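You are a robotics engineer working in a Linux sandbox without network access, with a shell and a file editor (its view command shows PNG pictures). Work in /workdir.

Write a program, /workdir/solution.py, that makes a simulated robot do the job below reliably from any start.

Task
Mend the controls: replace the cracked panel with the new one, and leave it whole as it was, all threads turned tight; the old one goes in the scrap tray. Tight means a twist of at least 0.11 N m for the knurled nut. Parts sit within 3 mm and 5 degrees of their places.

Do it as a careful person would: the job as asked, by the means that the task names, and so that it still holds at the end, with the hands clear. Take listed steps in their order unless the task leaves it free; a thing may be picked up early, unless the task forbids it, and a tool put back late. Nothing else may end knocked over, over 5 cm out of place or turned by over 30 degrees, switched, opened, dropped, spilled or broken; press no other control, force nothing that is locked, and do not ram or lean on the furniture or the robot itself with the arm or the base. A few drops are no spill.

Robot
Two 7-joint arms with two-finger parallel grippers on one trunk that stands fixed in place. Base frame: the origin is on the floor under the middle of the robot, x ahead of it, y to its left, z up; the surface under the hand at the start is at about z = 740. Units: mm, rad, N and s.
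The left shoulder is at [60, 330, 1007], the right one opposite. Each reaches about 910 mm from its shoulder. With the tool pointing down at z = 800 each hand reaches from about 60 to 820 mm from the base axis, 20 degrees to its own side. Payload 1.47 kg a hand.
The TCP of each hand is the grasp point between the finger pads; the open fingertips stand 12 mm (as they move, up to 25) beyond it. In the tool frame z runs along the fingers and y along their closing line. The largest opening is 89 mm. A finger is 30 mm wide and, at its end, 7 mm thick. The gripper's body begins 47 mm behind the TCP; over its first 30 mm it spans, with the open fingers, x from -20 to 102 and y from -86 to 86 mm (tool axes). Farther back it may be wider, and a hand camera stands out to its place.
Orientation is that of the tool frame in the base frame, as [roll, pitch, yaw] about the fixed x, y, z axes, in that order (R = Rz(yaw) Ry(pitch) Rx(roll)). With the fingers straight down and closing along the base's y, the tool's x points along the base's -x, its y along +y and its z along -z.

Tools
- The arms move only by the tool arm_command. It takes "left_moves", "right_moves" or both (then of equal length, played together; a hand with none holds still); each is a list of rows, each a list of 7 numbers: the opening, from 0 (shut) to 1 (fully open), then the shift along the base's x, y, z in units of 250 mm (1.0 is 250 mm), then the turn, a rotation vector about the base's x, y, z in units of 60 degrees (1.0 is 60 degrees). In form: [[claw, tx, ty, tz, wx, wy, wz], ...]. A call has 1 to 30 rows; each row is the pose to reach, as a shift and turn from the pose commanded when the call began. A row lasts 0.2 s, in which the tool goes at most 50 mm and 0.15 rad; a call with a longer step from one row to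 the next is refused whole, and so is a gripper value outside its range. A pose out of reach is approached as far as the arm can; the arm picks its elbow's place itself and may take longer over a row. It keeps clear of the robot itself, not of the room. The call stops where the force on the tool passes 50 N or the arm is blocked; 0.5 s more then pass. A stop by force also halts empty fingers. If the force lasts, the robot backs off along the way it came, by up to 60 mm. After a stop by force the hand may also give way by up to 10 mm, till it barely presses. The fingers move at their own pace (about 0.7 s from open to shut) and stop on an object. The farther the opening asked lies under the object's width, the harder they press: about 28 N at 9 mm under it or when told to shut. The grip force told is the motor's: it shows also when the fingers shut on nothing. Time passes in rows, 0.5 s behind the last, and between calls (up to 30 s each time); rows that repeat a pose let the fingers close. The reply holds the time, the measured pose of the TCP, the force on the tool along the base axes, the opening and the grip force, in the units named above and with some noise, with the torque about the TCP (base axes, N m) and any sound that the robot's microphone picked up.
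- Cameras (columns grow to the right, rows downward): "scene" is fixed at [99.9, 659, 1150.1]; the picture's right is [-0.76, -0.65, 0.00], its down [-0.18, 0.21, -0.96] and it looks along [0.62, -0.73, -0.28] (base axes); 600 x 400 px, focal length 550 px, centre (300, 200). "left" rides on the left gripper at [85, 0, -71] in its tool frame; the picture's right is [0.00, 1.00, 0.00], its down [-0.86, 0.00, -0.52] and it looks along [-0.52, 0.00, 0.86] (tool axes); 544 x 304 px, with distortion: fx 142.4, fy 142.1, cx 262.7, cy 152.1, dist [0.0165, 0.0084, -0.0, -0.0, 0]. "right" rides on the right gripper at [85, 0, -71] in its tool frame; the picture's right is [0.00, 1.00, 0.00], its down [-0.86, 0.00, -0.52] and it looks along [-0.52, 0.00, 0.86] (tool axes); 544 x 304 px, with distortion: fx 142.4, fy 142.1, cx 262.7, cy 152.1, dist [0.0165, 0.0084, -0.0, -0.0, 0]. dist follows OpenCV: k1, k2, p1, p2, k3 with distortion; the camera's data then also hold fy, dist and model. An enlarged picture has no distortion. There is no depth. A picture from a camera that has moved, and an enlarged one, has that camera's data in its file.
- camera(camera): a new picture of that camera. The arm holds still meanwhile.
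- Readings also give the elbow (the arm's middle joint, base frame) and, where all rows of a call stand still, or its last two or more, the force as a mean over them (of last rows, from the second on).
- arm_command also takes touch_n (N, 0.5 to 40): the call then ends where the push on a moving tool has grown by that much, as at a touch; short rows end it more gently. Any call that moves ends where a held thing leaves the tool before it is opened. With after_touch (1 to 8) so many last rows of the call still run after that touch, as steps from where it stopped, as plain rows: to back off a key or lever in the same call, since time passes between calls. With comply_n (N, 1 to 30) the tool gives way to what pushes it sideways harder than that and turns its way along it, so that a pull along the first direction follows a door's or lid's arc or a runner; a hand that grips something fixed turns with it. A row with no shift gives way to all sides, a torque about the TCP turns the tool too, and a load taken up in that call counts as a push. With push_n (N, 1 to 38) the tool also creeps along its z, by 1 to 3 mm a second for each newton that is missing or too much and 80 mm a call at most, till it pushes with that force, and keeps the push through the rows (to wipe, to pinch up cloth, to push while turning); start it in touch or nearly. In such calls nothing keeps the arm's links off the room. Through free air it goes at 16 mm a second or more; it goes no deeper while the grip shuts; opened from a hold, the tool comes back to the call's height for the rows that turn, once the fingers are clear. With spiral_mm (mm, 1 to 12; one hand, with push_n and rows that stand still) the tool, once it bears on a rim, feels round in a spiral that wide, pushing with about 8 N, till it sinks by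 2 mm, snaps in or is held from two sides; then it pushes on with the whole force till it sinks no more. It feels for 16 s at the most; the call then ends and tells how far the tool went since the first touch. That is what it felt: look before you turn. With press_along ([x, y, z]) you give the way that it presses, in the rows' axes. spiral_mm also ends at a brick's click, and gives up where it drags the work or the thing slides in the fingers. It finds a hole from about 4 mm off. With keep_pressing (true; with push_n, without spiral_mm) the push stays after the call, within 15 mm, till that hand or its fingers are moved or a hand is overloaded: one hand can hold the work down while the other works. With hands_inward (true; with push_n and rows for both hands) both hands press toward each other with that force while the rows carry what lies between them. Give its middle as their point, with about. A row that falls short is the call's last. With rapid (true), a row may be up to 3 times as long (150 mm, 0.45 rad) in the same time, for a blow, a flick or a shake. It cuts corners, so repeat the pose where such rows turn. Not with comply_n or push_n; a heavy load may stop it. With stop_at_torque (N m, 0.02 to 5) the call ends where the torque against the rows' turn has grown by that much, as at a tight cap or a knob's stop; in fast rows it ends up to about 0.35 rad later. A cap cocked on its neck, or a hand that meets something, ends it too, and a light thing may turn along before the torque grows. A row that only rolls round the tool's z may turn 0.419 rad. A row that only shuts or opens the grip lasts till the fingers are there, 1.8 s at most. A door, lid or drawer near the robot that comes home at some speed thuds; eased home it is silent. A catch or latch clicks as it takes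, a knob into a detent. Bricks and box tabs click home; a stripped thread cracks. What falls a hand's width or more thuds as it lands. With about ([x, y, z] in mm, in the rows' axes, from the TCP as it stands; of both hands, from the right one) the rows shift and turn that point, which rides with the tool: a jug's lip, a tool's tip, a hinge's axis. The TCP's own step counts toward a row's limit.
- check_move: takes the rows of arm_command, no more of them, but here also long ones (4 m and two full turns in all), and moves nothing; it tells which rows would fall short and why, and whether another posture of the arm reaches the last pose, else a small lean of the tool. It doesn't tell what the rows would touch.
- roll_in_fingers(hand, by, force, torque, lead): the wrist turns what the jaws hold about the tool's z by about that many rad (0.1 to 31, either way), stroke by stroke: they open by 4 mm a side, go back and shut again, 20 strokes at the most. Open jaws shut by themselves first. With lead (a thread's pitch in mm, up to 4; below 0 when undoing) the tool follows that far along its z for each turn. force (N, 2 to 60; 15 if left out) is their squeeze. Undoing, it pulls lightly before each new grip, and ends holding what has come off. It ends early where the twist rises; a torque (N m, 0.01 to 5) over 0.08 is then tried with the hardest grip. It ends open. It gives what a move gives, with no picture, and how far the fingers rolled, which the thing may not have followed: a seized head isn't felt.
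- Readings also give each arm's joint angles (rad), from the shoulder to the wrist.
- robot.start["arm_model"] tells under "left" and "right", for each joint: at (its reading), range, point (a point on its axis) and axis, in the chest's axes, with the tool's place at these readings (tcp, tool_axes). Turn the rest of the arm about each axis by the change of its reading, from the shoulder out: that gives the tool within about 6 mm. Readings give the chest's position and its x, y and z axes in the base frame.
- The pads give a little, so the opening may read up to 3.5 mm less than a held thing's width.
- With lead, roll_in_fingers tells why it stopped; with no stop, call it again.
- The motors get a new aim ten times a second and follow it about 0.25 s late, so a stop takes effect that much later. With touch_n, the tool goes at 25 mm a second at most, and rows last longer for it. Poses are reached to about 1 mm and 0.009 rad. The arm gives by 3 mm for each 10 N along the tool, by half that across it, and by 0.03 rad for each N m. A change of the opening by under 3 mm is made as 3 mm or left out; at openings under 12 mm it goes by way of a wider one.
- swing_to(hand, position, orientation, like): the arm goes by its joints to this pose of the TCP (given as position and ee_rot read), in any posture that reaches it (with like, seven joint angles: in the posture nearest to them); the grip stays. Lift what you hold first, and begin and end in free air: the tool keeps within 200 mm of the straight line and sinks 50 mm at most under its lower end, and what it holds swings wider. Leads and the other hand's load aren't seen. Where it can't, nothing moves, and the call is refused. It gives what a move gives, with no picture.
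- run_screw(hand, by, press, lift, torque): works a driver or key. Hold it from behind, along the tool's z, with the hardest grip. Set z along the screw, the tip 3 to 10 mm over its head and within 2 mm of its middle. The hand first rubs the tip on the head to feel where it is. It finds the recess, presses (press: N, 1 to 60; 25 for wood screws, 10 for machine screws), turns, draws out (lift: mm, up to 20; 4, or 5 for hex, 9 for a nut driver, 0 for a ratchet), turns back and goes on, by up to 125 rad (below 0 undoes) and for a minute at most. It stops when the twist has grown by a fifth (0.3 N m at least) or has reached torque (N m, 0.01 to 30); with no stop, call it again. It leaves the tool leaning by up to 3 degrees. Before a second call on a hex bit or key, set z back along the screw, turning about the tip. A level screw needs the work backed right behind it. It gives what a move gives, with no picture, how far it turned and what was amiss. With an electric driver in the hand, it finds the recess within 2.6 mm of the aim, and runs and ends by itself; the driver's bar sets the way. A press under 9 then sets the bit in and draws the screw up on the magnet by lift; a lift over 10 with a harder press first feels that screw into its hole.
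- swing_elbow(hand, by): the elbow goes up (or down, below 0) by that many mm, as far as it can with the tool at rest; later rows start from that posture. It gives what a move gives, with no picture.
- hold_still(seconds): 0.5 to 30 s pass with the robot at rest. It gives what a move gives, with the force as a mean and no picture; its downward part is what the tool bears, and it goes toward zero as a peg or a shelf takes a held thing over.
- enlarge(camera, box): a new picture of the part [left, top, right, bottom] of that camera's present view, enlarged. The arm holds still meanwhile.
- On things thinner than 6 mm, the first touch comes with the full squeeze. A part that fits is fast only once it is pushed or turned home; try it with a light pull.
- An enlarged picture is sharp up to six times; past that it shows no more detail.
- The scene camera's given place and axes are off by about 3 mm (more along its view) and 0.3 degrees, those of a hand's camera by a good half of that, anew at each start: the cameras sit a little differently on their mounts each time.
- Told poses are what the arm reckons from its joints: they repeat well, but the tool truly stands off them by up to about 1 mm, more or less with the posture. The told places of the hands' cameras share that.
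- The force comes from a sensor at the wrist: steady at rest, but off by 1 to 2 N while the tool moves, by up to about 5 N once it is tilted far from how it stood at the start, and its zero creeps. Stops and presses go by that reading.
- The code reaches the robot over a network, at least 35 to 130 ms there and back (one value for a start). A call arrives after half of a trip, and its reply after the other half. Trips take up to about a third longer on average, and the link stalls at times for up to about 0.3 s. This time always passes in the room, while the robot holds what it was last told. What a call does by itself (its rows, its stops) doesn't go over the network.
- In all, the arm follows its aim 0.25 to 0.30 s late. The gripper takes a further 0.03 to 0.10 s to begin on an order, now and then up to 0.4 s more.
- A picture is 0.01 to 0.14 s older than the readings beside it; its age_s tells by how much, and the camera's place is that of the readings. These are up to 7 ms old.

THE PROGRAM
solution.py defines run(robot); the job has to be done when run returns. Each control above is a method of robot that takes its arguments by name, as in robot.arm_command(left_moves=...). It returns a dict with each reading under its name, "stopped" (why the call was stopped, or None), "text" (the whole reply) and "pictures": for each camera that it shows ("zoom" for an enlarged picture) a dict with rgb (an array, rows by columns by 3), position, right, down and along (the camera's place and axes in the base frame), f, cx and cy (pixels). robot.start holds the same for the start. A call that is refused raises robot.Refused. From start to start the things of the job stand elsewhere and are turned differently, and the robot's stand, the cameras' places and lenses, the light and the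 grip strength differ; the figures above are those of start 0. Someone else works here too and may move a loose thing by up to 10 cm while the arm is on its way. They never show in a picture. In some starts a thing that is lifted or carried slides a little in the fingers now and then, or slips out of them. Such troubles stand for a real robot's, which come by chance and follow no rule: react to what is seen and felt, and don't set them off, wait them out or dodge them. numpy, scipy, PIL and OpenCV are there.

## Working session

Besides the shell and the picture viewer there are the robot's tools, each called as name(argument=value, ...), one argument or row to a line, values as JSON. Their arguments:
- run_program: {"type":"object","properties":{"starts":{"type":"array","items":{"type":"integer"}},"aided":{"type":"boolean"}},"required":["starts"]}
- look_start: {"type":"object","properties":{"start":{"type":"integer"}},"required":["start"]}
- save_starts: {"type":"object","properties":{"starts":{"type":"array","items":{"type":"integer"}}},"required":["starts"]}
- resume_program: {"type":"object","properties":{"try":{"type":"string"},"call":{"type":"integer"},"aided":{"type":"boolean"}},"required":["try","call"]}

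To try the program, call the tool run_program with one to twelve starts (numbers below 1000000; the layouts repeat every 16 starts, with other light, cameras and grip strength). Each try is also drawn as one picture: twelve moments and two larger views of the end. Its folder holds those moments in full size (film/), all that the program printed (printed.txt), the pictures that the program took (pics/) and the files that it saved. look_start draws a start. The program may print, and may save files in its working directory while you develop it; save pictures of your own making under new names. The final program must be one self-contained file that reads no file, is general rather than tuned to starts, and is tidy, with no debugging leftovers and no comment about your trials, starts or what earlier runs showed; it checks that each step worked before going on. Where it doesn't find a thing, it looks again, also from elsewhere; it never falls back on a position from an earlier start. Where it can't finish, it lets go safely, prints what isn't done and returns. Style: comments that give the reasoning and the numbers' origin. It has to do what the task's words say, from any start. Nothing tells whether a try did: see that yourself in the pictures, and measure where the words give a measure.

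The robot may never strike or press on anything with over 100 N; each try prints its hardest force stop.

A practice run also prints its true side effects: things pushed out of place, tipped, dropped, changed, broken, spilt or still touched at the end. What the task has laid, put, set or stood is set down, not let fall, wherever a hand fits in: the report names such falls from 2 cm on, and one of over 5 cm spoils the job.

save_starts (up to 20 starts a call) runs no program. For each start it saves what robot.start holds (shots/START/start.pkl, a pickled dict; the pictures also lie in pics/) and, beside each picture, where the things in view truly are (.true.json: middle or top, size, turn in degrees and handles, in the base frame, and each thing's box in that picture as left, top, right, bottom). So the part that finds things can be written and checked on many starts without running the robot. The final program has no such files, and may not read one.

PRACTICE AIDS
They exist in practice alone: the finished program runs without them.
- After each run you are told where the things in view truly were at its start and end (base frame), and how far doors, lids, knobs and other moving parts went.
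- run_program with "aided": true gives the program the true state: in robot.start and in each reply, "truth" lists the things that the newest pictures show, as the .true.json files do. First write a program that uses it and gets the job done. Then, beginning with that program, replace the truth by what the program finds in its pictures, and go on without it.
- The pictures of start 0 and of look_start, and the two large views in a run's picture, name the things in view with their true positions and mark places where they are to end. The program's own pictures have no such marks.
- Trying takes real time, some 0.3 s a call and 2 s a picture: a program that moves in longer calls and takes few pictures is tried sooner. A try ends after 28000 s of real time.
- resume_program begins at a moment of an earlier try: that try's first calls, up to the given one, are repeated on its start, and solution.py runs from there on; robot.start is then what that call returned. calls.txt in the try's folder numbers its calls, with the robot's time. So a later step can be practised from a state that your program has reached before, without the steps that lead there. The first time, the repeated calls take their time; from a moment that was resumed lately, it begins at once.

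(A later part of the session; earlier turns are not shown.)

run_program(
  starts=[128,129,130,132,133,134],
  aided=true,
)

```text
start 128: the program ran to its end; ended at 2400 s after 1134 calls; force stops 0; side effects: none; picture: runs/027_start128/film.png
truly, at the start (base frame, mm): new panel middle [618.0, -87.0, 754.0], turned -9.0 degrees; knurled nut middle [571.0, 150.0, 791.0], turned -90.0 degrees; switch tip middle [571.0, 150.0, 806.0], turned -90.0 degrees; knurled nut middle [578.0, 101.0, 791.0], turned -90.0 degrees; black knob middle [578.0, 101.0, 805.0], turned -90.0 degrees; knurled nut middle [587.0, 42.0, 791.0], turned -90.0 degrees; black knob middle [587.0, 42.0, 805.0], turned -90.0 degrees; cracked panel middle [579.0, 95.0, 784.0], turned -82.0 degrees; scrap tray top [643.0, -185.0, 744.0], turned -90.0 degrees; panel rest middle [618.0, -87.0, 745.0], turned -9.0 degrees; scrap tray middle [643.0, -185.0, 752.0], turned -90.0 degrees; guitar body middle [672.0, 181.0, 774.0], turned -90.0 degrees
truly, at the end (base frame, mm): new panel middle [618.0, -87.0, 754.0], turned -9.0 degrees; knurled nut middle [570.0, 153.0, 791.0], turned -90.0 degrees; switch tip middle [436.0, 153.0, 750.0], turned -126.0 degrees; knurled nut middle [577.0, 103.0, 791.0], turned -90.0 degrees; black knob middle [446.0, 88.0, 749.0], turned -90.0 degrees; knurled nut middle [583.0, 46.0, 805.0], turned -68.0 degrees; black knob middle [450.0, 23.0, 749.0], turned 134.0 degrees; cracked panel middle [578.0, 97.0, 784.0], turned -83.0 degrees; scrap tray top [643.0, -185.0, 744.0], turned -90.0 degrees; panel rest middle [618.0, -87.0, 745.0], turned -9.0 degrees; guitar body middle [672.0, 183.0, 774.0], turned -91.0 degrees; scrap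 tray middle [643.0, -185.0, 752.0], turned -90.0 degrees
DEV done 20 1134 1 mishaps

start 129: the program ran to its end; ended at 1863 s after 853 calls; force stops 0; side effects: none; picture: runs/027_start129/film.png
truly, at the start (base frame, mm): new panel middle [590.0, -61.0, 754.0], turned -1.0 degrees; knurled nut middle [571.0, 151.0, 791.0], turned -90.0 degrees; switch tip middle [571.0, 151.0, 806.0], turned -90.0 degrees; knurled nut middle [578.0, 101.0, 791.0], turned -90.0 degrees; black knob middle [578.0, 101.0, 805.0], turned -90.0 degrees; knurled nut middle [586.0, 42.0, 791.0], turned -90.0 degrees; black knob middle [586.0, 42.0, 805.0], turned -90.0 degrees; cracked panel middle [579.0, 95.0, 784.0], turned -82.0 degrees; scrap tray top [643.0, -185.0, 744.0], turned -90.0 degrees; scrap tray middle [643.0, -185.0, 752.0], turned -90.0 degrees; panel rest middle [590.0, -61.0, 745.0], turned -1.0 degrees; guitar body middle [672.0, 182.0, 774.0], turned -90.0 degrees; gold pole piece middle [569.0, 502.0, 759.0], turned -90.0 degrees; gold pole piece middle [605.0, 502.0, 759.0], turned -90.0 degrees; silver pole piece middle [569.0, 538.0, 759.0], turned -90.0 degrees; gold pole piece middle [641.0, 502.0, 759.0], turned -90.0 degrees
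truly, at the end (base frame, mm): new panel middle [590.0, -61.0, 754.0], turned -1.0 degrees; knurled nut middle [570.0, 153.0, 791.0], turned -90.0 degrees; switch tip middle [438.0, 151.0, 750.0], turned 48.0 degrees; knurled nut middle [577.0, 104.0, 791.0], turned -90.0 degrees; black knob middle [443.0, 86.0, 749.0], turned -91.0 degrees; knurled nut middle [394.0, 26.0, 743.0], turned -150.0 degrees; black knob middle [458.0, 21.0, 749.0], turned -99.0 degrees; cracked panel middle [577.0, 98.0, 784.0], turned -83.0 degrees; scrap tray top [643.0, -185.0, 744.0], turned -90.0 degrees; panel rest middle [590.0, -61.0, 745.0], turned -1.0 degrees; guitar body middle [672.0, 183.0, 774.0], turned -91.0 degrees; scrap tray middle [643.0, -185.0, 752.0], turned -90.0 degrees
DEV done 20 853 1 mishaps

start 130: the program ran to its end; ended at 1427 s after 645 calls; force stops 0; side effects: none; picture: runs/027_start130/film.png
truly, at the start (base frame, mm): new panel middle [542.0, -113.0, 754.0], turned -4.0 degrees; knurled nut middle [521.0, 101.0, 791.0], turned -90.0 degrees; switch tip middle [521.0, 101.0, 806.0], turned -90.0 degrees; black knob middle [528.0, 51.0, 805.0], turned -90.0 degrees; black knob middle [537.0, -8.0, 805.0], turned -90.0 degrees; cracked panel middle [529.0, 45.0, 784.0], turned -82.0 degrees; scrap tray top [593.0, -235.0, 744.0], turned -90.0 degrees; guitar body middle [622.0, 132.0, 774.0], turned -90.0 degrees; panel rest middle [542.0, -113.0, 745.0], turned -4.0 degrees; scrap tray middle [593.0, -235.0, 752.0], turned -90.0 degrees; gold pole piece middle [519.0, 452.0, 759.0], turned -90.0 degrees
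truly, at the end (base frame, mm): new panel middle [542.0, -113.0, 754.0], turned -4.0 degrees; knurled nut middle [520.0, 104.0, 791.0], turned -90.0 degrees; switch tip middle [398.0, 104.0, 750.0], turned -100.0 degrees; knurled nut middle [527.0, 54.0, 791.0], turned -90.0 degrees; black knob middle [397.0, 38.0, 749.0], turned -90.0 degrees; knurled nut middle [352.0, -7.0, 743.0], turned -118.0 degrees; black knob middle [407.0, -26.0, 749.0], turned 30.0 degrees; cracked panel middle [528.0, 48.0, 784.0], turned -83.0 degrees; scrap tray top [593.0, -235.0, 744.0], turned -90.0 degrees; guitar body middle [622.0, 134.0, 774.0], turned -91.0 degrees; panel rest middle [542.0, -113.0, 745.0], turned -4.0 degrees; gold pole piece middle [519.0, 452.0, 759.0], turned -90.0 degrees; gold pole piece middle [555.0, 452.0, 759.0], turned -90.0 degrees; scrap tray middle [593.0, -235.0, 752.0], turned -90.0 degrees; gold pole piece middle [591.0, 452.0, 759.0], turned -90.0 degrees; silver pole piece middle [519.0, 488.0, 759.0], turned -90.0 degrees
DEV done 20 645 0 mishaps

start 132: the program ran to its end; ended at 1871 s after 896 calls; force stops 0; side effects: none; picture: runs/027_start132/film.png
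truly, at the start (base frame, mm): new panel middle [604.0, -27.0, 754.0], turned -13.0 degrees; knurled nut middle [621.0, 200.0, 791.0], turned -90.0 degrees; switch tip middle [621.0, 200.0, 806.0], turned -90.0 degrees; knurled nut middle [628.0, 151.0, 791.0], turned -90.0 degrees; black knob middle [628.0, 151.0, 805.0], turned -90.0 degrees; knurled nut middle [637.0, 92.0, 791.0], turned -90.0 degrees; black knob middle [637.0, 92.0, 805.0], turned -90.0 degrees; cracked panel middle [629.0, 145.0, 784.0], turned -82.0 degrees; scrap tray top [693.0, -135.0, 744.0], turned -90.0 degrees; panel rest middle [604.0, -27.0, 745.0], turned -13.0 degrees; scrap tray middle [693.0, -135.0, 752.0], turned -90.0 degrees; guitar body middle [722.0, 231.0, 774.0], turned -90.0 degrees
truly, at the end (base frame, mm): new panel middle [604.0, -27.0, 754.0], turned -13.0 degrees; knurled nut middle [621.0, 200.0, 791.0], turned -90.0 degrees; switch tip middle [477.0, 198.0, 750.0], turned 120.0 degrees; knurled nut middle [628.0, 150.0, 791.0], turned -90.0 degrees; black knob middle [496.0, 139.0, 749.0], turned -90.0 degrees; knurled nut middle [457.0, 44.0, 743.0], turned -104.0 degrees; black knob middle [502.0, 70.0, 749.0], turned -45.0 degrees; cracked panel middle [629.0, 144.0, 784.0], turned -82.0 degrees; scrap tray top [693.0, -135.0, 744.0], turned -90.0 degrees; panel rest middle [604.0, -27.0, 745.0], turned -13.0 degrees; scrap tray middle [693.0, -135.0, 752.0], turned -90.0 degrees; guitar body middle [722.0, 231.0, 774.0], turned -90.0 degrees
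DEV done 20 896 3 mishaps

start 133: the program ran to its end; ended at 1504 s after 694 calls; force stops 0; side effects: none; picture: runs/027_start133/film.png
truly, at the start (base frame, mm): new panel middle [720.0, -21.0, 754.0], turned -11.0 degrees; knurled nut middle [621.0, 200.0, 791.0], turned -90.0 degrees; switch tip middle [621.0, 200.0, 806.0], turned -90.0 degrees; black knob middle [628.0, 151.0, 805.0], turned -90.0 degrees; black knob middle [637.0, 92.0, 805.0], turned -90.0 degrees; cracked panel middle [629.0, 145.0, 784.0], turned -82.0 degrees; scrap tray top [693.0, -135.0, 744.0], turned -90.0 degrees; scrap tray middle [693.0, -135.0, 752.0], turned -90.0 degrees; panel rest middle [720.0, -21.0, 745.0], turned -11.0 degrees; guitar body middle [722.0, 231.0, 774.0], turned -90.0 degrees
truly, at the end (base frame, mm): new panel middle [720.0, -21.0, 754.0], turned -11.0 degrees; knurled nut middle [621.0, 199.0, 791.0], turned -90.0 degrees; switch tip middle [461.0, 197.0, 750.0], turned -42.0 degrees; knurled nut middle [628.0, 150.0, 791.0], turned -90.0 degrees; black knob middle [492.0, 139.0, 749.0], turned -90.0 degrees; knurled nut middle [454.0, 45.0, 743.0], turned 50.0 degrees; black knob middle [513.0, 68.0, 749.0], turned -55.0 degrees; cracked panel middle [628.0, 144.0, 784.0], turned -82.0 degrees; scrap tray top [693.0, -135.0, 744.0], turned -90.0 degrees; panel rest middle [720.0, -21.0, 745.0], turned -11.0 degrees; guitar body middle [722.0, 231.0, 774.0], turned -90.0 degrees; scrap tray middle [693.0, -135.0, 752.0], turned -90.0 degrees
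DEV done 20 694 1 mishaps

start 134: the program ran to its end; ended at 2117 s after 992 calls; force stops 0; side effects: none; picture: runs/027_start134/film.png
truly, at the start (base frame, mm): new panel middle [487.0, 31.0, 754.0], turned 12.0 degrees; knurled nut middle [521.0, 250.0, 791.0], turned -90.0 degrees; switch tip middle [521.0, 250.0, 806.0], turned -90.0 degrees; knurled nut middle [528.0, 201.0, 791.0], turned -90.0 degrees; black knob middle [528.0, 201.0, 805.0], turned -90.0 degrees; knurled nut middle [537.0, 142.0, 791.0], turned -90.0 degrees; black knob middle [537.0, 142.0, 805.0], turned -90.0 degrees; cracked panel middle [529.0, 195.0, 784.0], turned -82.0 degrees; scrap tray top [593.0, -85.0, 744.0], turned -90.0 degrees; panel rest middle [487.0, 31.0, 745.0], turned 12.0 degrees; scrap tray middle [593.0, -85.0, 752.0], turned -90.0 degrees; guitar body middle [622.0, 281.0, 774.0], turned -90.0 degrees; gold pole piece middle [519.0, 602.0, 759.0], turned -90.0 degrees; gold pole piece middle [555.0, 602.0, 759.0], turned -90.0 degrees
truly, at the end (base frame, mm): new panel middle [487.0, 31.0, 754.0], turned 12.0 degrees; knurled nut middle [521.0, 250.0, 791.0], turned -90.0 degrees; switch tip middle [375.0, 245.0, 750.0], turned -16.0 degrees; knurled nut middle [528.0, 200.0, 791.0], turned -90.0 degrees; black knob middle [395.0, 185.0, 749.0], turned -90.0 degrees; knurled nut middle [355.0, 134.0, 743.0], turned -14.0 degrees; black knob middle [416.0, 119.0, 749.0], turned -59.0 degrees; cracked panel middle [529.0, 194.0, 784.0], turned -82.0 degrees; scrap tray top [593.0, -85.0, 744.0], turned -90.0 degrees; panel rest middle [487.0, 31.0, 745.0], turned 12.0 degrees; guitar body middle [622.0, 281.0, 774.0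], turned -90.0 degrees; scrap tray middle [593.0, -85.0, 752.0], turned -90.0 degrees
DEV done 20 992 5 mishaps
```

```bash
cd /workdir && ls && ls runs | tail -20 && grep "LOST\|SAY" runs/027_start*/log.txt | cut -c1-220 | tail -60
```

```text
build.py
chk.py
devlib.py
dist.py
ed.py
exp.py
lastp.py
lg.py
lgd.py
lgp.py
lgq.py
mont.py
old
ov.py
pics
rolls.py
runs
shots
solution.py
src
start0
t1.py
t10.py
t2.py
t3.py
t4.py
t5.py
t6.py
t7.py
t8.py
t9.py
t_col.py
t_ex.py
t_pan.py
t_pan2.py
t_sv.py
tmp
tr.py
v1.py
vis0.py
x_drop.py
x_drop2.py
x_lean.py
x_pdrop.py
x_settle.py
025_start104
025_start105
025_start106
025_start107
025_start108
025_start109
025_start110
025_start7
026_start112
026_start113
026_start114
026_start115
026_start116
026_start120
027_start128
027_start129
027_start130
027_start132
027_start133
027_start134
runs/027_start128/log.txt:#859 ** SAY the nut is not to be found
runs/027_start128/log.txt:#860 ** LOST nut off[ 1.1  0.1 14. ] tilt132 yaw-69
runs/027_start129/log.txt:#825 ** SAY the nut does not stand where it was put
runs/027_start132/log.txt:#597 ** SAY the jaws did not get the switch tip
runs/027_start132/log.txt:#735 ** SAY the nut slipped out of the fingers
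runs/027_start132/log.txt:#811 ** SAY the fingers met something on their way to the nut
runs/027_start133/log.txt:#422 ** SAY Once more, as the jaws did not get the nut.
runs/027_start134/log.txt:#253 ** SAY Once more, as the jaws did not get the nut.
runs/027_start134/log.txt:#399 ** SAY the fingers met something on their way to the switch tip
runs/027_start134/log.txt:#418 ** SAY the fingers met something on their way to the switch tip
runs/027_start134/log.txt:#571 ** SAY the left hand met something on its way
runs/027_start134/log.txt:#962 ** SAY the nut slipped out of the fingers
```

```bash
cd /workdir && cat src/a_head.py src/b_vision.py
```

```text
"""Replace the guitar's cracked control panel.

The work follows the leaflet backwards and then forwards: pull off the two knobs
and the switch tip, undo the three nuts, lay the cracked panel in the scrap tray,
lower the new panel over the posts, turn the nuts tight, and press the knobs and
the tip on till they click.  Loose parts wait on the bench meanwhile.

The left hand does the looking and the fine work; the right one, which is nearer
to the tray, takes the cracked panel away.  Every step checks its result and can
start over from whatever state a slip or a moved part has left behind.

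Units: mm, N, N m, rad.
"""
from collections import namedtuple
from functools import partial
from itertools import product

import cv2
import numpy as np
from scipy.ndimage import binary_fill_holes
from scipy.optimize import least_squares
from scipy.spatial import cKDTree
from scipy.spatial.transform import Rotation

# ---- The things, as measured in close pictures and by touch -------------------
BENCH_Z = 740.0                       # as told; replaced by the height that is felt
BODY_H = 40.0                         # the guitar's top over the bench
PANEL_L, PANEL_W, PANEL_H = 160.0, 42.0, 8.0
HOLES = np.array([-54.0, 6.0, 56.0])  # from a panel's middle: knob, knob, switch
HOLE_R = 4.5
TRAY_L, TRAY_W, TRAY_H, TRAY_FLOOR = 210.0, 95.0, 25.0, 4.0
# Heights over the guitar's top.  A cap that is home has its foot at the thread's top.
THREAD_TOP, SHAFT_TOP = 16.0, 28.0
SHAFT_R, THREAD_R = [2.95, 2.95, 2.2], 3.9
PITCH = 1.25
KNOB_DISC_R = 7.53                    # a knob bears a bright disc on its black top

# `grip` is the TCP's height over a held thing's foot: the fingertips end 2.6 mm
# short of a cap's foot and 1 mm short of the others'.  `sure` is the share of its
# outline that must show as edges: halfway between the thing and its look-alikes.
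Kind = namedtuple("Kind", "name width height grip sure")
KNOB = Kind("knob", 22.8, 18.0, 28.0, 0.48)
TIP = Kind("switch tip", 12.4, 21.0, 28.0, 0.48)
NUT = Kind("nut", 16.2, 6.0, 26.4, 0.32)
OLD_PANEL = Kind("cracked panel", PANEL_W, PANEL_H, 24.8, 0.42)
NEW_PANEL = Kind("new panel", PANEL_W, PANEL_H, 24.8, 0.42)
CAPS = [KNOB, KNOB, TIP]

# ---- The robot ----------------------------------------------------------------
FULL_GAP = 88.8
PAD_HALF_WIDTH = 15.0
JAW_ROOM = 11.0                       # by how much the jaws open wider than what they take
# The fingers swing on links: how far the tips stand beyond the TCP at each opening.
TIP_GAPS = [0.0, 12.0, 23.0, 30.0, 42.0, 60.0, 88.8]
TIP_LENGTHS = [24.3, 25.3, 25.4, 25.0, 23.8, 21.2, 12.4]
SHUT_TIP = 25.4                       # that length with the jaws shut on a small part
# From the arm model: the wrist lies 247 behind the TCP and 76 off the tool's axis,
# and at most 649 from the shoulder; a nearly straight elbow tracks badly.
WRIST_BACK, WRIST_SIDE, WRIST_REACH = 247.0, 76.0, 630.0
CAMERA_SIDE = 85.0
# The last joint's windings at which the camera looks away from the robot, and toward it.
OUTWARD, INWARD = 0.65, 3.75
UP = np.array([0.0, 0.0, 1.0])


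class Mishap(Exception):
    """A step went wrong in a way that another try may mend."""


class Unfinished(Exception):
    """The job cannot go on."""


class Part:
    """A thing to be handled, and what is known of its whereabouts."""

    def __init__(self, kind, post=None, fitted=True):
        self.kind, self.post = kind, post
        self.fitted = fitted      # it is in its place on the guitar
        self.parked = False       # it was left standing on the bench
        self.centre = None        # where it was last seen or held
        self.axis = UP            # toward its top; on a panel, toward the switch's hole
        self.failed_grips = []    # places and yaws tried since it was last held

    def lying(self):
        return abs(self.axis[2]) < 0.5


def tip_length(gap):
    return float(np.interp(gap, TIP_GAPS, TIP_LENGTHS))


def heading(angle):
    return np.array([np.cos(angle), np.sin(angle), 0.0])


def bearing(vector):
    return float(np.arctan2(vector[1], vector[0]))


def unit(vector):
    return vector / np.linalg.norm(vector)


def wrap(angle):
    return (angle + np.pi) % (2 * np.pi) - np.pi


def at(point, z):
    return np.array([point[0], point[1], z], float)


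def apart(a, b):
    """Distance as seen from above."""
    return float(np.hypot(a[0] - b[0], a[1] - b[1]))


def grid(pitch, count):
    """Level offsets, up to `count` steps each way, the nearest first."""
    steps = range(-count, count + 1)
    return sorted((pitch * np.array([x, y, 0.0]) for x in steps for y in steps), key=np.linalg.norm)


def tool_axes(yaw, lean=0.0):
    """Fingers down.  heading(yaw) points away from the hand's camera, the jaws
    close across it, and a lean takes the wrist that way."""
    return Rotation.from_euler("yz", [lean, yaw]).as_matrix() @ np.diag([-1.0, 1.0, -1.0])


# ---- Pictures, and finding things roughly by their colour ---------------------
class View:
    """A picture with its camera; `mount` corrects the told place and axes."""

    def __init__(self, picture, mount=np.zeros(6), grey=np.ones(3)):
        self.picture = picture
        told = np.array([picture["right"], picture["down"], picture["along"]], float)
        self.eye = np.array(picture["position"], float) + mount[:3] @ told
        self.axes = Rotation.from_rotvec(mount[3:]).as_matrix() @ told
        self.grey = np.asarray(grey, np.float32)
        self.known_slopes = {}

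    def rgb(self):
        """Colours relative to the bench's grey, which takes out light and cast."""
        return self.picture["rgb"].astype(np.float32) / self.grey

    def slopes(self, around, blur):
        """Relative change of each colour per mm, along the columns and along the rows."""
        size = max(round(self.pixel_size(around), 2), 0.01)
        if (size, blur) not in self.known_slopes:
            # The offset keeps the grain of dark areas from counting as edges.
            smooth = cv2.GaussianBlur(np.log(self.rgb() + 0.25), (0, 0), max(0.8, blur / size))
            self.known_slopes[size, blur] = [np.ascontiguousarray(slope / size)
                                             for slope in np.gradient(smooth, axis=(1, 0))]
        return self.known_slopes[size, blur]

    def project(self, points):
        lens = self.picture
        local = (np.asarray(points, float) - self.eye) @ self.axes.T
        xy = local[..., :2] / np.maximum(local[..., 2:], 1.0)
        if lens.get("dist") is not None:
            r2 = (xy ** 2).sum(-1, keepdims=True)
            xy = xy * (1 + lens["dist"][0] * r2 + lens["dist"][1] * r2 ** 2)
        return xy * [lens["f"], lens.get("fy", lens["f"])] + [lens["cx"] - 0.5, lens["cy"] - 0.5]

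    def pixel_size(self, point):
        return float((np.asarray(point) - self.eye) @ self.axes[2]) / self.picture["f"]

    def sample(self, points, *images):
        """Values of each image where a 2-D array of points shows; 0 outside of it."""
        uv = np.clip(self.project(points), -9.0, 9000.0).astype(np.float32)
        return [cv2.remap(image, uv, None, cv2.INTER_LINEAR) for image in images]

    def miss(self, point, other):
        """By how much the line of sight through the point passes the other one."""
        return float(np.linalg.norm(np.cross(unit(point - self.eye), other - self.eye)))


class Plan:
    """A view redrawn to scale from above, true for what lies at the centre's height."""

    def __init__(self, view, centre, half, scale):
        steps = np.arange(-round(half / scale), round(half / scale) + 1) * scale
        x, y = np.meshgrid(centre[0] + steps, centre[1] + steps)
        self.points = np.dstack([x, y, np.full_like(x, centre[2])])
        self.scale = scale
        self.rgb, = view.sample(self.points, view.rgb())
        r, g, b = np.moveaxis(self.rgb + 0.02, 2, 0)
        self.bright = self.rgb.mean(2)
        lit = self.bright > 0.35
        # The limits lie about halfway between the colours of the things.
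        self.teal = lit & (g > 1.45 * r) & (b > 1.3 * r)
        self.tan = lit & (g > 1.3 * b) & (r > g) & (r < 1.5 * g)
        self.orange = lit & (r > 1.55 * g) & (g > 1.6 * b)
        self.red = lit & (r > 1.7 * g) & (g < 1.4 * b)
        self.neutral = lit & (abs(np.log(r / g)) < 0.17) & (abs(np.log(b / g)) < 0.17)

    def edges(self):
        """Where a colour changes by over 4 % in one step, which grain and soft shadows don't."""
        smooth = cv2.GaussianBlur(np.log(self.rgb + 0.25), (0, 0), 1.2)
        return np.hypot(*np.gradient(smooth, axis=(0, 1))).max(2) > 0.04

    def room(self):
        """How far the bare bench extends around each point."""
        bare = self.neutral & ~self.edges()
        return cv2.distanceTransform(np.pad(bare, 1).astype(np.uint8), cv2.DIST_L2, 5)[1:-1, 1:-1] * self.scale

    def round_kernel(self, diameter):
        size = 2 * int(diameter / self.scale / 2) + 1
        return cv2.getStructuringElement(cv2.MORPH_ELLIPSE, (size, size))

    def closed(self, mask, bridge):
        return cv2.morphologyEx(mask.astype(np.uint8), cv2.MORPH_CLOSE, self.round_kernel(bridge))

    def bars(self, mask, bridge, length, width, slack):
        """The patches that are within `slack` of that size, with gaps up to `bridge` closed."""
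        count, labels, stats, _ = cv2.connectedComponentsWithStats(self.closed(mask, bridge))
        found = []
        for label in range(1, count):
            if stats[label, cv2.CC_STAT_AREA] * self.scale ** 2 < 0.15 * length * width:
                continue
            patch = labels == label
            middle, sides, degrees = cv2.minAreaRect(self.points[patch][:, :2].astype(np.float32))
            misfit = max(abs(max(sides) - length), 2 * (min(sides) - width), width - min(sides))
            if misfit < slack:
                direction = np.radians(degrees + (90 if sides[1] > sides[0] else 0))
                found.append(Bar(misfit, at(middle, self.points[0, 0, 2]), direction, max(sides), patch))
        return sorted(found, key=lambda bar: bar.misfit)

    def around(self, patch, margin):
        return cv2.dilate(patch.astype(np.uint8), self.round_kernel(2 * margin)).astype(bool)


Bar = namedtuple("Bar", "misfit middle direction length patch")


def bench_grey(picture, hand):
    """The bench fills most of what a hand's camera sees under the hand."""
    pixels = Plan(View(picture), at(hand, BENCH_Z), 250, 5).rgb.reshape(-1, 3)
    high, low = pixels.max(1), pixels.min(1)
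    return np.median(pixels[(high > 50) & (low > 0.62 * high)], axis=0)


def find_controls(plan):
    """The tan panel on the teal body: its middle and the direction of the orange tip."""
    for bar in plan.bars(plan.tan, 26, PANEL_L, PANEL_W, 40):
        tip = plan.points[plan.around(bar.patch, 20) & plan.orange]
        if plan.teal[plan.around(bar.patch, 12) & ~bar.patch].mean() > 0.4 and len(tip) >= 5:
            backward = (np.median(tip, axis=0) - bar.middle) @ heading(bar.direction) < 0
            return bar.middle, bar.direction + np.pi * backward
    return None


def find_panel(view, kind, around, half):
    """The Bar near that place that is most like a loose panel of unknown height and slope."""
    plan = Plan(view, around, half, 2.0)
    if kind is OLD_PANEL:
        bars = plan.bars(plan.tan, 14, PANEL_L, PANEL_W, 45)
    else:
        # It is 1.2 to 1.8 times as bright as the bench, by shadows and overexposure.
        # No gaps are closed: that would join it to bright metal beside it.
        bars = [bar for limit in (1.1, 1.2, 1.3, 1.4, 1.55)
                for bar in plan.bars(plan.neutral & (plan.bright > limit), 0, PANEL_L, PANEL_W, 45)]
    return min(bars, key=lambda bar: bar.misfit + apart(bar.middle, around) / 8, default=None)
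```

```bash
cd /workdir && cat src/bb_outline.py src/c_arm.py
```

```text
# ---- Finding things exactly by their outlines ---------------------------------
# An outline has rows of point, tangent, outward direction and sign.  The sign is +1
# where the inside is brighter, -1 where darker, and 0 where it may be either.
def circle(radius, height, sign=0, middle=0.0, spread=np.pi, count=36):
    """An arc around the upright, `spread` to either side of the bearing `middle`."""
    angles = middle + spread * (np.arange(count) * 2 + 1 - count) / count
    outward = np.c_[np.cos(angles), np.sin(angles), np.zeros(count)]
    return np.c_[outward * radius + UP * height, np.cross(UP, outward), outward, np.full(count, sign)]


def near_arc(radius, height, sight, count=14):
    return circle(radius, height, 0, bearing(-sight), 1.2, count)


def far_arc(radius, height, sight, count=14):
    return circle(radius, height, 0, bearing(sight), 1.2, count)


def flanks(radius, low, high, sight, count=6, taper=0.0):
    """The two straight edges that an upright cylinder or cone shows."""
    sides = [heading(bearing(sight) + turn) for turn in (np.pi / 2, -np.pi / 2)]
    return np.array([[*(side * (radius - taper * height) + UP * height), *UP, *side, 0]
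                     for side in sides for height in np.linspace(low, high, count)])


def knurls(radius, heights, sight):
    """The close upright lines on the near side of a knurled cylinder."""
    arcs = np.concatenate([circle(radius, height, 0, bearing(-sight), 0.9, 15) for height in heights])
    return np.c_[arcs[:, :3], np.tile(UP, (len(arcs), 1)), arcs[:, 3:6], arcs[:, 9]]


def dome(radius, height, sight):
    """The upper half of what a ball with its centre at that height shows."""
    side = heading(bearing(sight) - np.pi / 2)
    angles = np.linspace(0, np.pi, 24)[:, None]
    outward = side * np.cos(angles) + np.cross(side, sight) * np.sin(angles)
    return np.c_[UP * height + radius * outward, np.cross(sight, outward), outward, np.zeros(len(angles))]


def placed(outline, shift, turn=np.zeros(3)):
    vectors = Rotation.from_rotvec(turn).apply(outline[:, :9].reshape(-1, 3)).reshape(-1, 9)
    return np.c_[vectors[:, :3] + shift, vectors[:, 3:], outline[:, 9]]


def part_outline(kind, sight, axis=UP):
    """A knob, tip or nut with its centre at the origin and its top toward `axis`."""
    turn = np.arccos(axis[2]) * heading(bearing(axis) + np.pi / 2)
    sight = Rotation.from_rotvec(-turn).apply(unit(sight))
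    from_top = sight[2] < 0
    foot_arc, top_arc = (near_arc, far_arc) if from_top else (far_arc, near_arc)
    if kind is KNOB:
        pieces = [foot_arc(11.1, 0.0, sight), top_arc(10.1, 17.0, sight), flanks(11.1, 2, 15, sight, taper=0.06)]
        if sight[2] < -0.3:
            pieces.append(circle(KNOB_DISC_R, KNOB.height, +1))
    elif kind is TIP:
        pieces = [foot_arc(6.0, 0.0, sight), dome(6.0, TIP.height - 6.0, sight), flanks(6.0, 2, 13, sight)]
    else:
        face = NUT.height if from_top else 0.0
        # On its edge it is as grey as the bench, and shows its knurls rather than its bore.
        marks = circle(4.1, face, count=24) if axis[2] > 0.5 else knurls(8.1, (1.8, 3.0, 4.2), sight)
        pieces = [circle(8.1, face), marks, near_arc(8.2, NUT.height - face, sight, 18)]
    return placed(placed(np.concatenate(pieces), -UP * kind.height / 2), 0.0, turn)


def post_outline(index, sight, cap_on, nut_on):
    """A post with what is on it; the origin lies on the guitar's top."""
    if cap_on:
        return placed(part_outline(CAPS[index], sight), UP * (THREAD_TOP + CAPS[index].height / 2))
    radius = SHAFT_R[index]
    shaft = np.r_[circle(radius - 1.05, SHAFT_TOP, count=20), circle(radius, SHAFT_TOP - 1, count=20),
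                  flanks(radius, 18, 26.5, sight, 8)]
    if nut_on:
        top = PANEL_H + NUT.height
        return np.r_[shaft, circle(8.1, top, count=24), near_arc(4.1, top, sight, 10)]
    return np.r_[shaft, flanks(THREAD_R, 9, 15, sight), near_arc(THREAD_R + 0.1, PANEL_H, sight, 10)]


def edge_share(view, slopes, outline, places):
    """For each place, how much of the outline lies on edges that run its way (-1 to 1).

    Edges across the outline count against it, so that knurls and grain give nothing,
    and strength saturates at about 8 % a mm, so that glints don't outvote shape.
    """
    points, tangents, outward, signs = outline[:, :3], outline[:, 3:6], outline[:, 6:9], outline[:, 9]
    there = places.mean(0) + points
    uv = view.project(there)
    along = view.project(there + 0.1 * tangents) - uv
    normals = along[:, ::-1] * [1, -1] / (np.linalg.norm(along, axis=1, keepdims=True) + 1e-9)
    normals *= np.sign(((view.project(there + 0.1 * outward) - uv) * normals).sum(1))[:, None]
    nu, nv = normals.T[..., None].astype(np.float32)
    shares = []
    for batch in np.array_split(places, len(places) // 2000 + 1):
        du, dv = view.sample(batch[:, None] + points, *slopes)
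        outwards, lengthwise = du * nu + dv * nv, du * nv - dv * nu
        edge, cross = (np.sqrt((values ** 2).mean(-1)) for values in (outwards, lengthwise))
        directed = np.where(signs == 0, edge, -signs * outwards.mean(-1))
        shares.append(((directed - cross) / (np.hypot(edge, cross) + 0.08)).mean(1))
    return np.concatenate(shares)


Fit = namedtuple("Fit", "place turned score view")


def match(view, outline, guess, slides, hinge=np.zeros(3), coarse=False):
    """Fit an outline whose origin is near `guess`.  It may shift by each vector of
    `slides` and turn by the rotation vector `hinge`, at the most and either way.

    The Fit holds the origin's best place, the angle turned and the edge_share() there.
    """
    # Rounds of (window, step) in mm; the first step is under twice the blur, or edges slip through.
    blur, rounds = (0.5, [(np.inf, 0.9), (0.6, 0.3)]) if coarse else (0.25, [(np.inf, 0.45), (0.45, 0.15), (0.1, 0.05)])
    slopes = view.slopes(guess, blur)
    pivot = outline[:, :3].mean(0)
    centred = placed(outline, -pivot)
    uv = view.project(guess + outline[:, :3])
    extremes = [placed(centred, slide) for slide in slides] + [placed(centred, 0.0, hinge)]
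    # How far each freedom moves the outline in the picture, in mm: that sets its steps.
    travels = [np.linalg.norm(view.project(guess + pivot + extreme[:, :3]) - uv, axis=1).max()
               * view.pixel_size(guess) + 1e-9 for extreme in extremes]
    best = np.zeros(len(travels))
    for window, step in rounds:
        counts = [int(min(travel, window) / step + 0.5) for travel in travels]
        *shifts, turns = [share + np.arange(-count, count + 1) * step / travel
                          for share, count, travel in zip(best, counts, travels)]
        shifts = np.stack(np.meshgrid(*shifts), -1).reshape(-1, len(slides))
        places = guess + pivot + shifts @ np.array(slides)
        scores = np.array([edge_share(view, slopes, placed(centred, 0.0, turn * hinge), places) for turn in turns])
        turn, shift = np.unravel_index(scores.argmax(), scores.shape)
        best = np.r_[shifts[shift], turns[turn]]
    origin = places[shift] - Rotation.from_rotvec(best[-1] * hinge).apply(pivot)
    return Fit(origin, float(best[-1] * np.linalg.norm(hinge)), float(scores.max()), view)


def crossing(fits):
    """Where the lines of sight through these fits meet."""
    sights = [unit(fit.place - fit.view.eye) for fit in fits]
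    across = [np.eye(3) - np.outer(sight, sight) for sight in sights]
    return np.linalg.solve(sum(across), sum(matrix @ fit.view.eye for matrix, fit in zip(across, fits)))


def level(span):
    return [np.array([span, 0.0, 0.0]), np.array([0.0, span, 0.0])]


def find_posts(view, middle, direction, cap_on, nut_on, span):
    """All three posts are fitted as one, so that no glint can draw one of them off."""
    offsets = [heading(direction) * hole for hole in HOLES]
    sights = [middle + offset + UP * 22 - view.eye for offset in offsets]
    outline = np.concatenate([placed(post_outline(i, sights[i], cap_on[i], nut_on[i]), offsets[i]) for i in range(3)])
    return match(view, outline, middle, level(span), UP * min(span / 100, 0.15), coarse=span > 10)


def find_marks(view, kind, middle, direction):
    """Fits for a loose panel's two ends and then for its three holes, each in that direction."""
    bar = find_panel(view, kind, middle, 130)
    if bar is None:
        return None
    along = heading(bar.direction) * np.sign(np.cos(bar.direction - direction)) * bar.length / PANEL_L
    ends = [Fit(bar.middle + along * station, 0.0, -bar.misfit, view) for station in (-PANEL_L / 2, PANEL_L / 2)]
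    return ends + [match(view, circle(HOLE_R, 0.0, -1), bar.middle + along * station, level(12))
                   for station in (-55, 0, 55)]


def find_held_panel(view, top, axis):
    """The middle of a held panel's top, its axis and the score.  Between the pads it may
    slide and swing, and three holes at known distances tell all that from one side."""
    across, ring = np.cross(UP, axis), circle(HOLE_R, 0.0, -1)
    holes = np.concatenate([placed(ring, axis * hole) for hole in HOLES])
    rough = match(view, holes, top, [axis * 9, UP * 7, across * 1.5], across * 0.3, coarse=True)
    swing = across * rough.turned
    axis = Rotation.from_rotvec(swing).apply(axis)
    fits = [match(view, placed(ring, 0.0, swing), rough.place + axis * hole, level(2)) for hole in HOLES]
    sights = [unit(fit.place - view.eye) for fit in fits]
    pose = least_squares(lambda pose: np.cross(sights, pose[:3] + HOLES[:, None] * unit(pose[3:]) - view.eye).ravel(),
                         np.r_[rough.place, axis]).x
    return pose[:3], unit(pose[3:]), min(fit.score for fit in fits)


def postures(kind, count=24):
    """The ways in which a part comes to rest; a nut is alike at both ends."""
    sideways = [heading(2 * np.pi * turn / count) for turn in range(count // 2 if kind is NUT else count)]
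    return [UP] + [-UP] * (kind is KNOB) + sideways


def find_loose(views, kind, guess, slides, axes, coarse=False):
    """The axis that suits all views best, and its Fit in each of them, the best first."""
    found = [(axis, [match(view, part_outline(kind, guess - view.eye, axis), guess, slides, coarse=coarse)
                     for view in views]) for axis in axes]
    axis, fits = max(found, key=lambda posture: sum(fit.score for fit in posture[1]))
    return axis, sorted(fits, key=lambda fit: -fit.score)


def sightings(view, kind, cells):
    """A Fit of what is most like the part in each cell of 24 mm that has edges in it."""
    found = []
    for cell in cells:
        if Plan(view, cell, 14, 1.0).edges().sum() > 20:
            _, (rough,) = find_loose([view], kind, cell, level(12), postures(kind), coarse=True)
            if rough.score > 0.4 * kind.sure:
                found += find_loose([view], kind, rough.place, level(1), postures(kind, 48))[1]
    return sorted(found, key=lambda fit: -fit.score)


# ---- One arm ------------------------------------------------------------------
class Arm:
    """Every move is reckoned from the measured pose, so errors do not add up."""

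    def __init__(self, robot, side):
        self.robot, self.side = robot, side
        self.sign = 1.0 if side == "left" else -1.0
        self.shoulder = np.array([60.0, 330.0 * self.sign, 1007.0])
        self.load = None          # the Part in the jaws
        self.opening, self.lean = FULL_GAP, 0.0
        self.read(robot.start)
        picture = robot.start["pictures"][side]
        self.mount, self.grey = np.zeros(6), bench_grey(picture, self.position)
        self.lens = {key: value for key, value in picture.items() if key != "rgb"}
        self.lens_pose = (self.position, self.axes)

    def read(self, reply):
        self.position = np.array(reply[self.side + "_position"], float)
        self.axes = Rotation.from_euler("xyz", reply[self.side + "_ee_rot"]).as_matrix()
        self.force = np.array(reply[self.side + "_force"], float)
        self.gap = float(reply[self.side + "_finger_gap"])
        self.last_joint = float(reply[self.side + "_joint angles"][6])
        self.elbow = np.array(reply[self.side + "_elbow"], float)
        self.yaw = bearing(self.axes[:, 1]) - np.pi / 2
        self.stopped = reply.get("stopped") or ""
        return reply

    def winding(self, position, yaw):
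        """How far the last joint is wound there, 0 to 2 pi; it reads about 3.2 less."""
        return (self.sign * (yaw - bearing(position - self.shoulder))) % (2 * np.pi)

    def yaw_for(self, position, winding):
        return bearing(position - self.shoulder) + self.sign * winding

    def easy_yaw(self, position, yaw):
        """The nearest yaw that keeps the last joint off its stops."""
        return self.yaw_for(position, np.clip(self.winding(position, yaw), 0.4, 2 * np.pi - 0.4))

    def spare_reach(self, position, yaw, lean=0.0):
        """What is left of the arm's reach at this pose; below 0 where it can't go."""
        if abs(self.winding(position, yaw) - np.pi) > 2.8:
            return -np.inf
        along = tool_axes(yaw, lean)[:, 2]
        span = position - WRIST_BACK * along - self.shoulder
        axial = span @ along
        radial = np.linalg.norm(span - axial * along)
        return WRIST_REACH - np.hypot(radial - WRIST_SIDE, axial)

    def command(self, steps, **options):
        """Play rows of (shift, rotation vector) at the present opening."""
        rows = [[self.opening / FULL_GAP, *map(float, np.r_[shift / 250.0, turn / (np.pi / 3)])]
                for shift, turn in steps]
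        self.read(self.robot.arm_command(**{self.side + "_moves": rows}, **options))
        if self.load:
            kind = self.load.kind
            self.load.centre = self.position + self.axes[:, 2] * (kind.grip - kind.height / 2)
            if "left the tool" in self.stopped or self.gap < 2.0:
                self.load = None
                raise Mishap(f"the {kind.name} slipped out of the fingers")

    def expect_free(self):
        # In free air the force reads up to about 6 N.
        if self.stopped or np.linalg.norm(self.force) > 12:
            raise Mishap(f"the {self.side} hand met something on its way")

    def glide(self, position, yaw, gain):
        """That share of a straight move; the turn goes the way the last joint allows."""
        turn = wrap(yaw - self.yaw)
        if abs(turn) > 0.1:
            wound = self.last_joint + 3.2
            wound += wrap(self.winding(self.position, self.yaw) - wound)
            swing = wrap(bearing(position - self.shoulder) - bearing(self.position - self.shoulder))
            turn = self.sign * (self.winding(position, yaw) - wound) + swing
        # Turning about the upright keeps a load level; about the tool, it saves reach.
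        turn = turn * (UP if self.load else -self.axes[:, 2])
        whole = Rotation.from_matrix(tool_axes(yaw, self.lean) @ self.axes.T)
        tilt = (whole * Rotation.from_rotvec(-turn)).as_rotvec()
        shift = position - self.position
        # A row may go 50 mm and 0.15 rad, and 22 such rows turn by less than pi.
        # Loads go slowly, so that one that slips is not flung away.
        count = int(max(np.linalg.norm(shift) / (15 if self.load else 40), np.linalg.norm(turn + tilt) / 0.135)) + 1
        shares = gain * np.arange(1, min(count, 22) + 1) / count
        turns = [Rotation.from_rotvec(tilt * share) * Rotation.from_rotvec(turn * share) for share in shares]
        steps = [(shift * share, rotation.as_rotvec()) for share, rotation in zip(shares, turns)]
        # Rows at rest let the arm settle: a picture is older than the readings.
        self.command(steps + steps[-1:] * 3)

    def move(self, position, yaw=None, lean=0.0, within=2.5, short=2.5):
        """Go through free air, keeping yaw and lean if no yaw is given.

        It corrects until the TCP is `within` that many mm, and at last puts up with
        `short` more.  The joints stick and then overshoot, so small errors are halved.
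        """
        if yaw is None:
            yaw = self.yaw
        else:
            self.lean = lean
        for attempt in range(8):
            miss = np.linalg.norm((position - self.position) * [1.0, 1.0, 0.6])
            slant = Rotation.from_matrix(tool_axes(yaw, self.lean) @ self.axes.T).magnitude()
            if miss < within and slant < 0.007 + within / 200:
                return
            if attempt < 7:
                # A wide turn that three glides have not made needs a less stretched arm.
                nearer = 80 * heading(bearing(self.shoulder - position)) * (attempt == 3 and slant > 0.3)
                self.glide(position + nearer, yaw, 0.55 if miss < 1.5 and slant < 0.02 else 1.0)
                self.expect_free()
        if miss > within + short or slant > short / 50:
            raise Mishap(f"the {self.side} hand does not get to {np.round(position)}")

    def raise_elbow(self):
        """A steep lean swings the elbow out to the side, where it stays and costs reach."""
        sideways = heading(bearing(self.position - self.shoulder) + np.pi / 2)
        if abs((self.elbow - self.shoulder) @ sideways) > 120:
            self.read(self.robot.swing_elbow(hand=self.side, by=300))

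    def follow(self, way):
        """Go through free air along close points."""
        self.command([(point - self.position, np.zeros(3)) for point in way])
        self.expect_free()
        self.move(way[-1])

    def shift(self, rise, stride=1.0, rest=0, **options):
        """Go straight up or down by `stride` a row, and stand still for `rest` rows."""
        count = int(np.clip(np.ceil(abs(rise) / stride), 1, 30 - rest))
        shares = np.minimum(np.arange(1, count + rest + 1) / count, 1.0)
        self.command([(UP * rise * share, np.zeros(3)) for share in shares], **options)

    def press(self, force, **options):
        self.shift(0.0, rest=9, push_n=force, **options)

    def feel_down(self, z, force, stride=1.0):
        """Sink toward that height; tells whether something was touched on the way."""
        self.shift(z - self.position[2], stride, touch_n=force)
        return bool(self.stopped)

    def set_gap(self, gap, **options):
        self.load = None
        gap = float(min(gap, FULL_GAP))
        if abs(gap - self.opening) > 1.0:
            self.opening = gap
            self.shift(0.0, rest=2, **options)

    def grasp(self, part, **options):
        self.set_gap(0.0, **options)
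        # It may be held across or lengthwise, and the pads give by up to 3.5 mm.
        sizes = part.kind.width, part.kind.height
        if not min(sizes) - 3.5 < self.gap < np.hypot(*sizes) + 2.0:
            raise Mishap(f"the jaws did not get the {part.kind.name}")
        self.load, part.fitted = part, False

    def roll(self, by, **options):
        """Roll what is between the jaws, and tell how far."""
        reply = self.read(self.robot.roll_in_fingers(hand=self.side, by=float(by), **options))
        self.opening = 0.0 if "still held" in self.stopped else self.gap
        return float(reply["fingers rolled"])

    def look(self):
        reply = self.robot.camera(camera=self.side)
        return View(reply["pictures"][self.side], self.mount, self.grey)

    def look_at(self, points, margin):
        """An enlarged picture of these points with that many mm around them."""
        position, axes = self.lens_pose
        carry = self.axes @ axes.T
        now = {key: carry @ self.lens[key] for key in ("right", "down", "along")}
        now["position"] = self.position + carry @ (self.lens["position"] - position)
        view = View({**self.lens, **now, "dist": None}, self.mount)
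        uv = view.project(points)
        pad = np.array([[margin / max(view.pixel_size(point), 0.1)] for point in points])
        low, high = (uv - pad).min(0), (uv + pad).max(0)
        # The camera's own proportions, at six times at the most: more adds no detail.
        frame = np.array([544.0, 304.0])
        size = frame * np.clip(((high - low) / frame).max(), 1 / 6, 1.0)
        corner = np.clip((low + high - size) / 2, 0.0, frame - size)
        box = [int(round(value)) for value in (*corner, *(corner + size))]
        reply = self.robot.enlarge(camera=self.side, box=box)
        return View(reply["pictures"]["zoom"], self.mount, self.grey)
```

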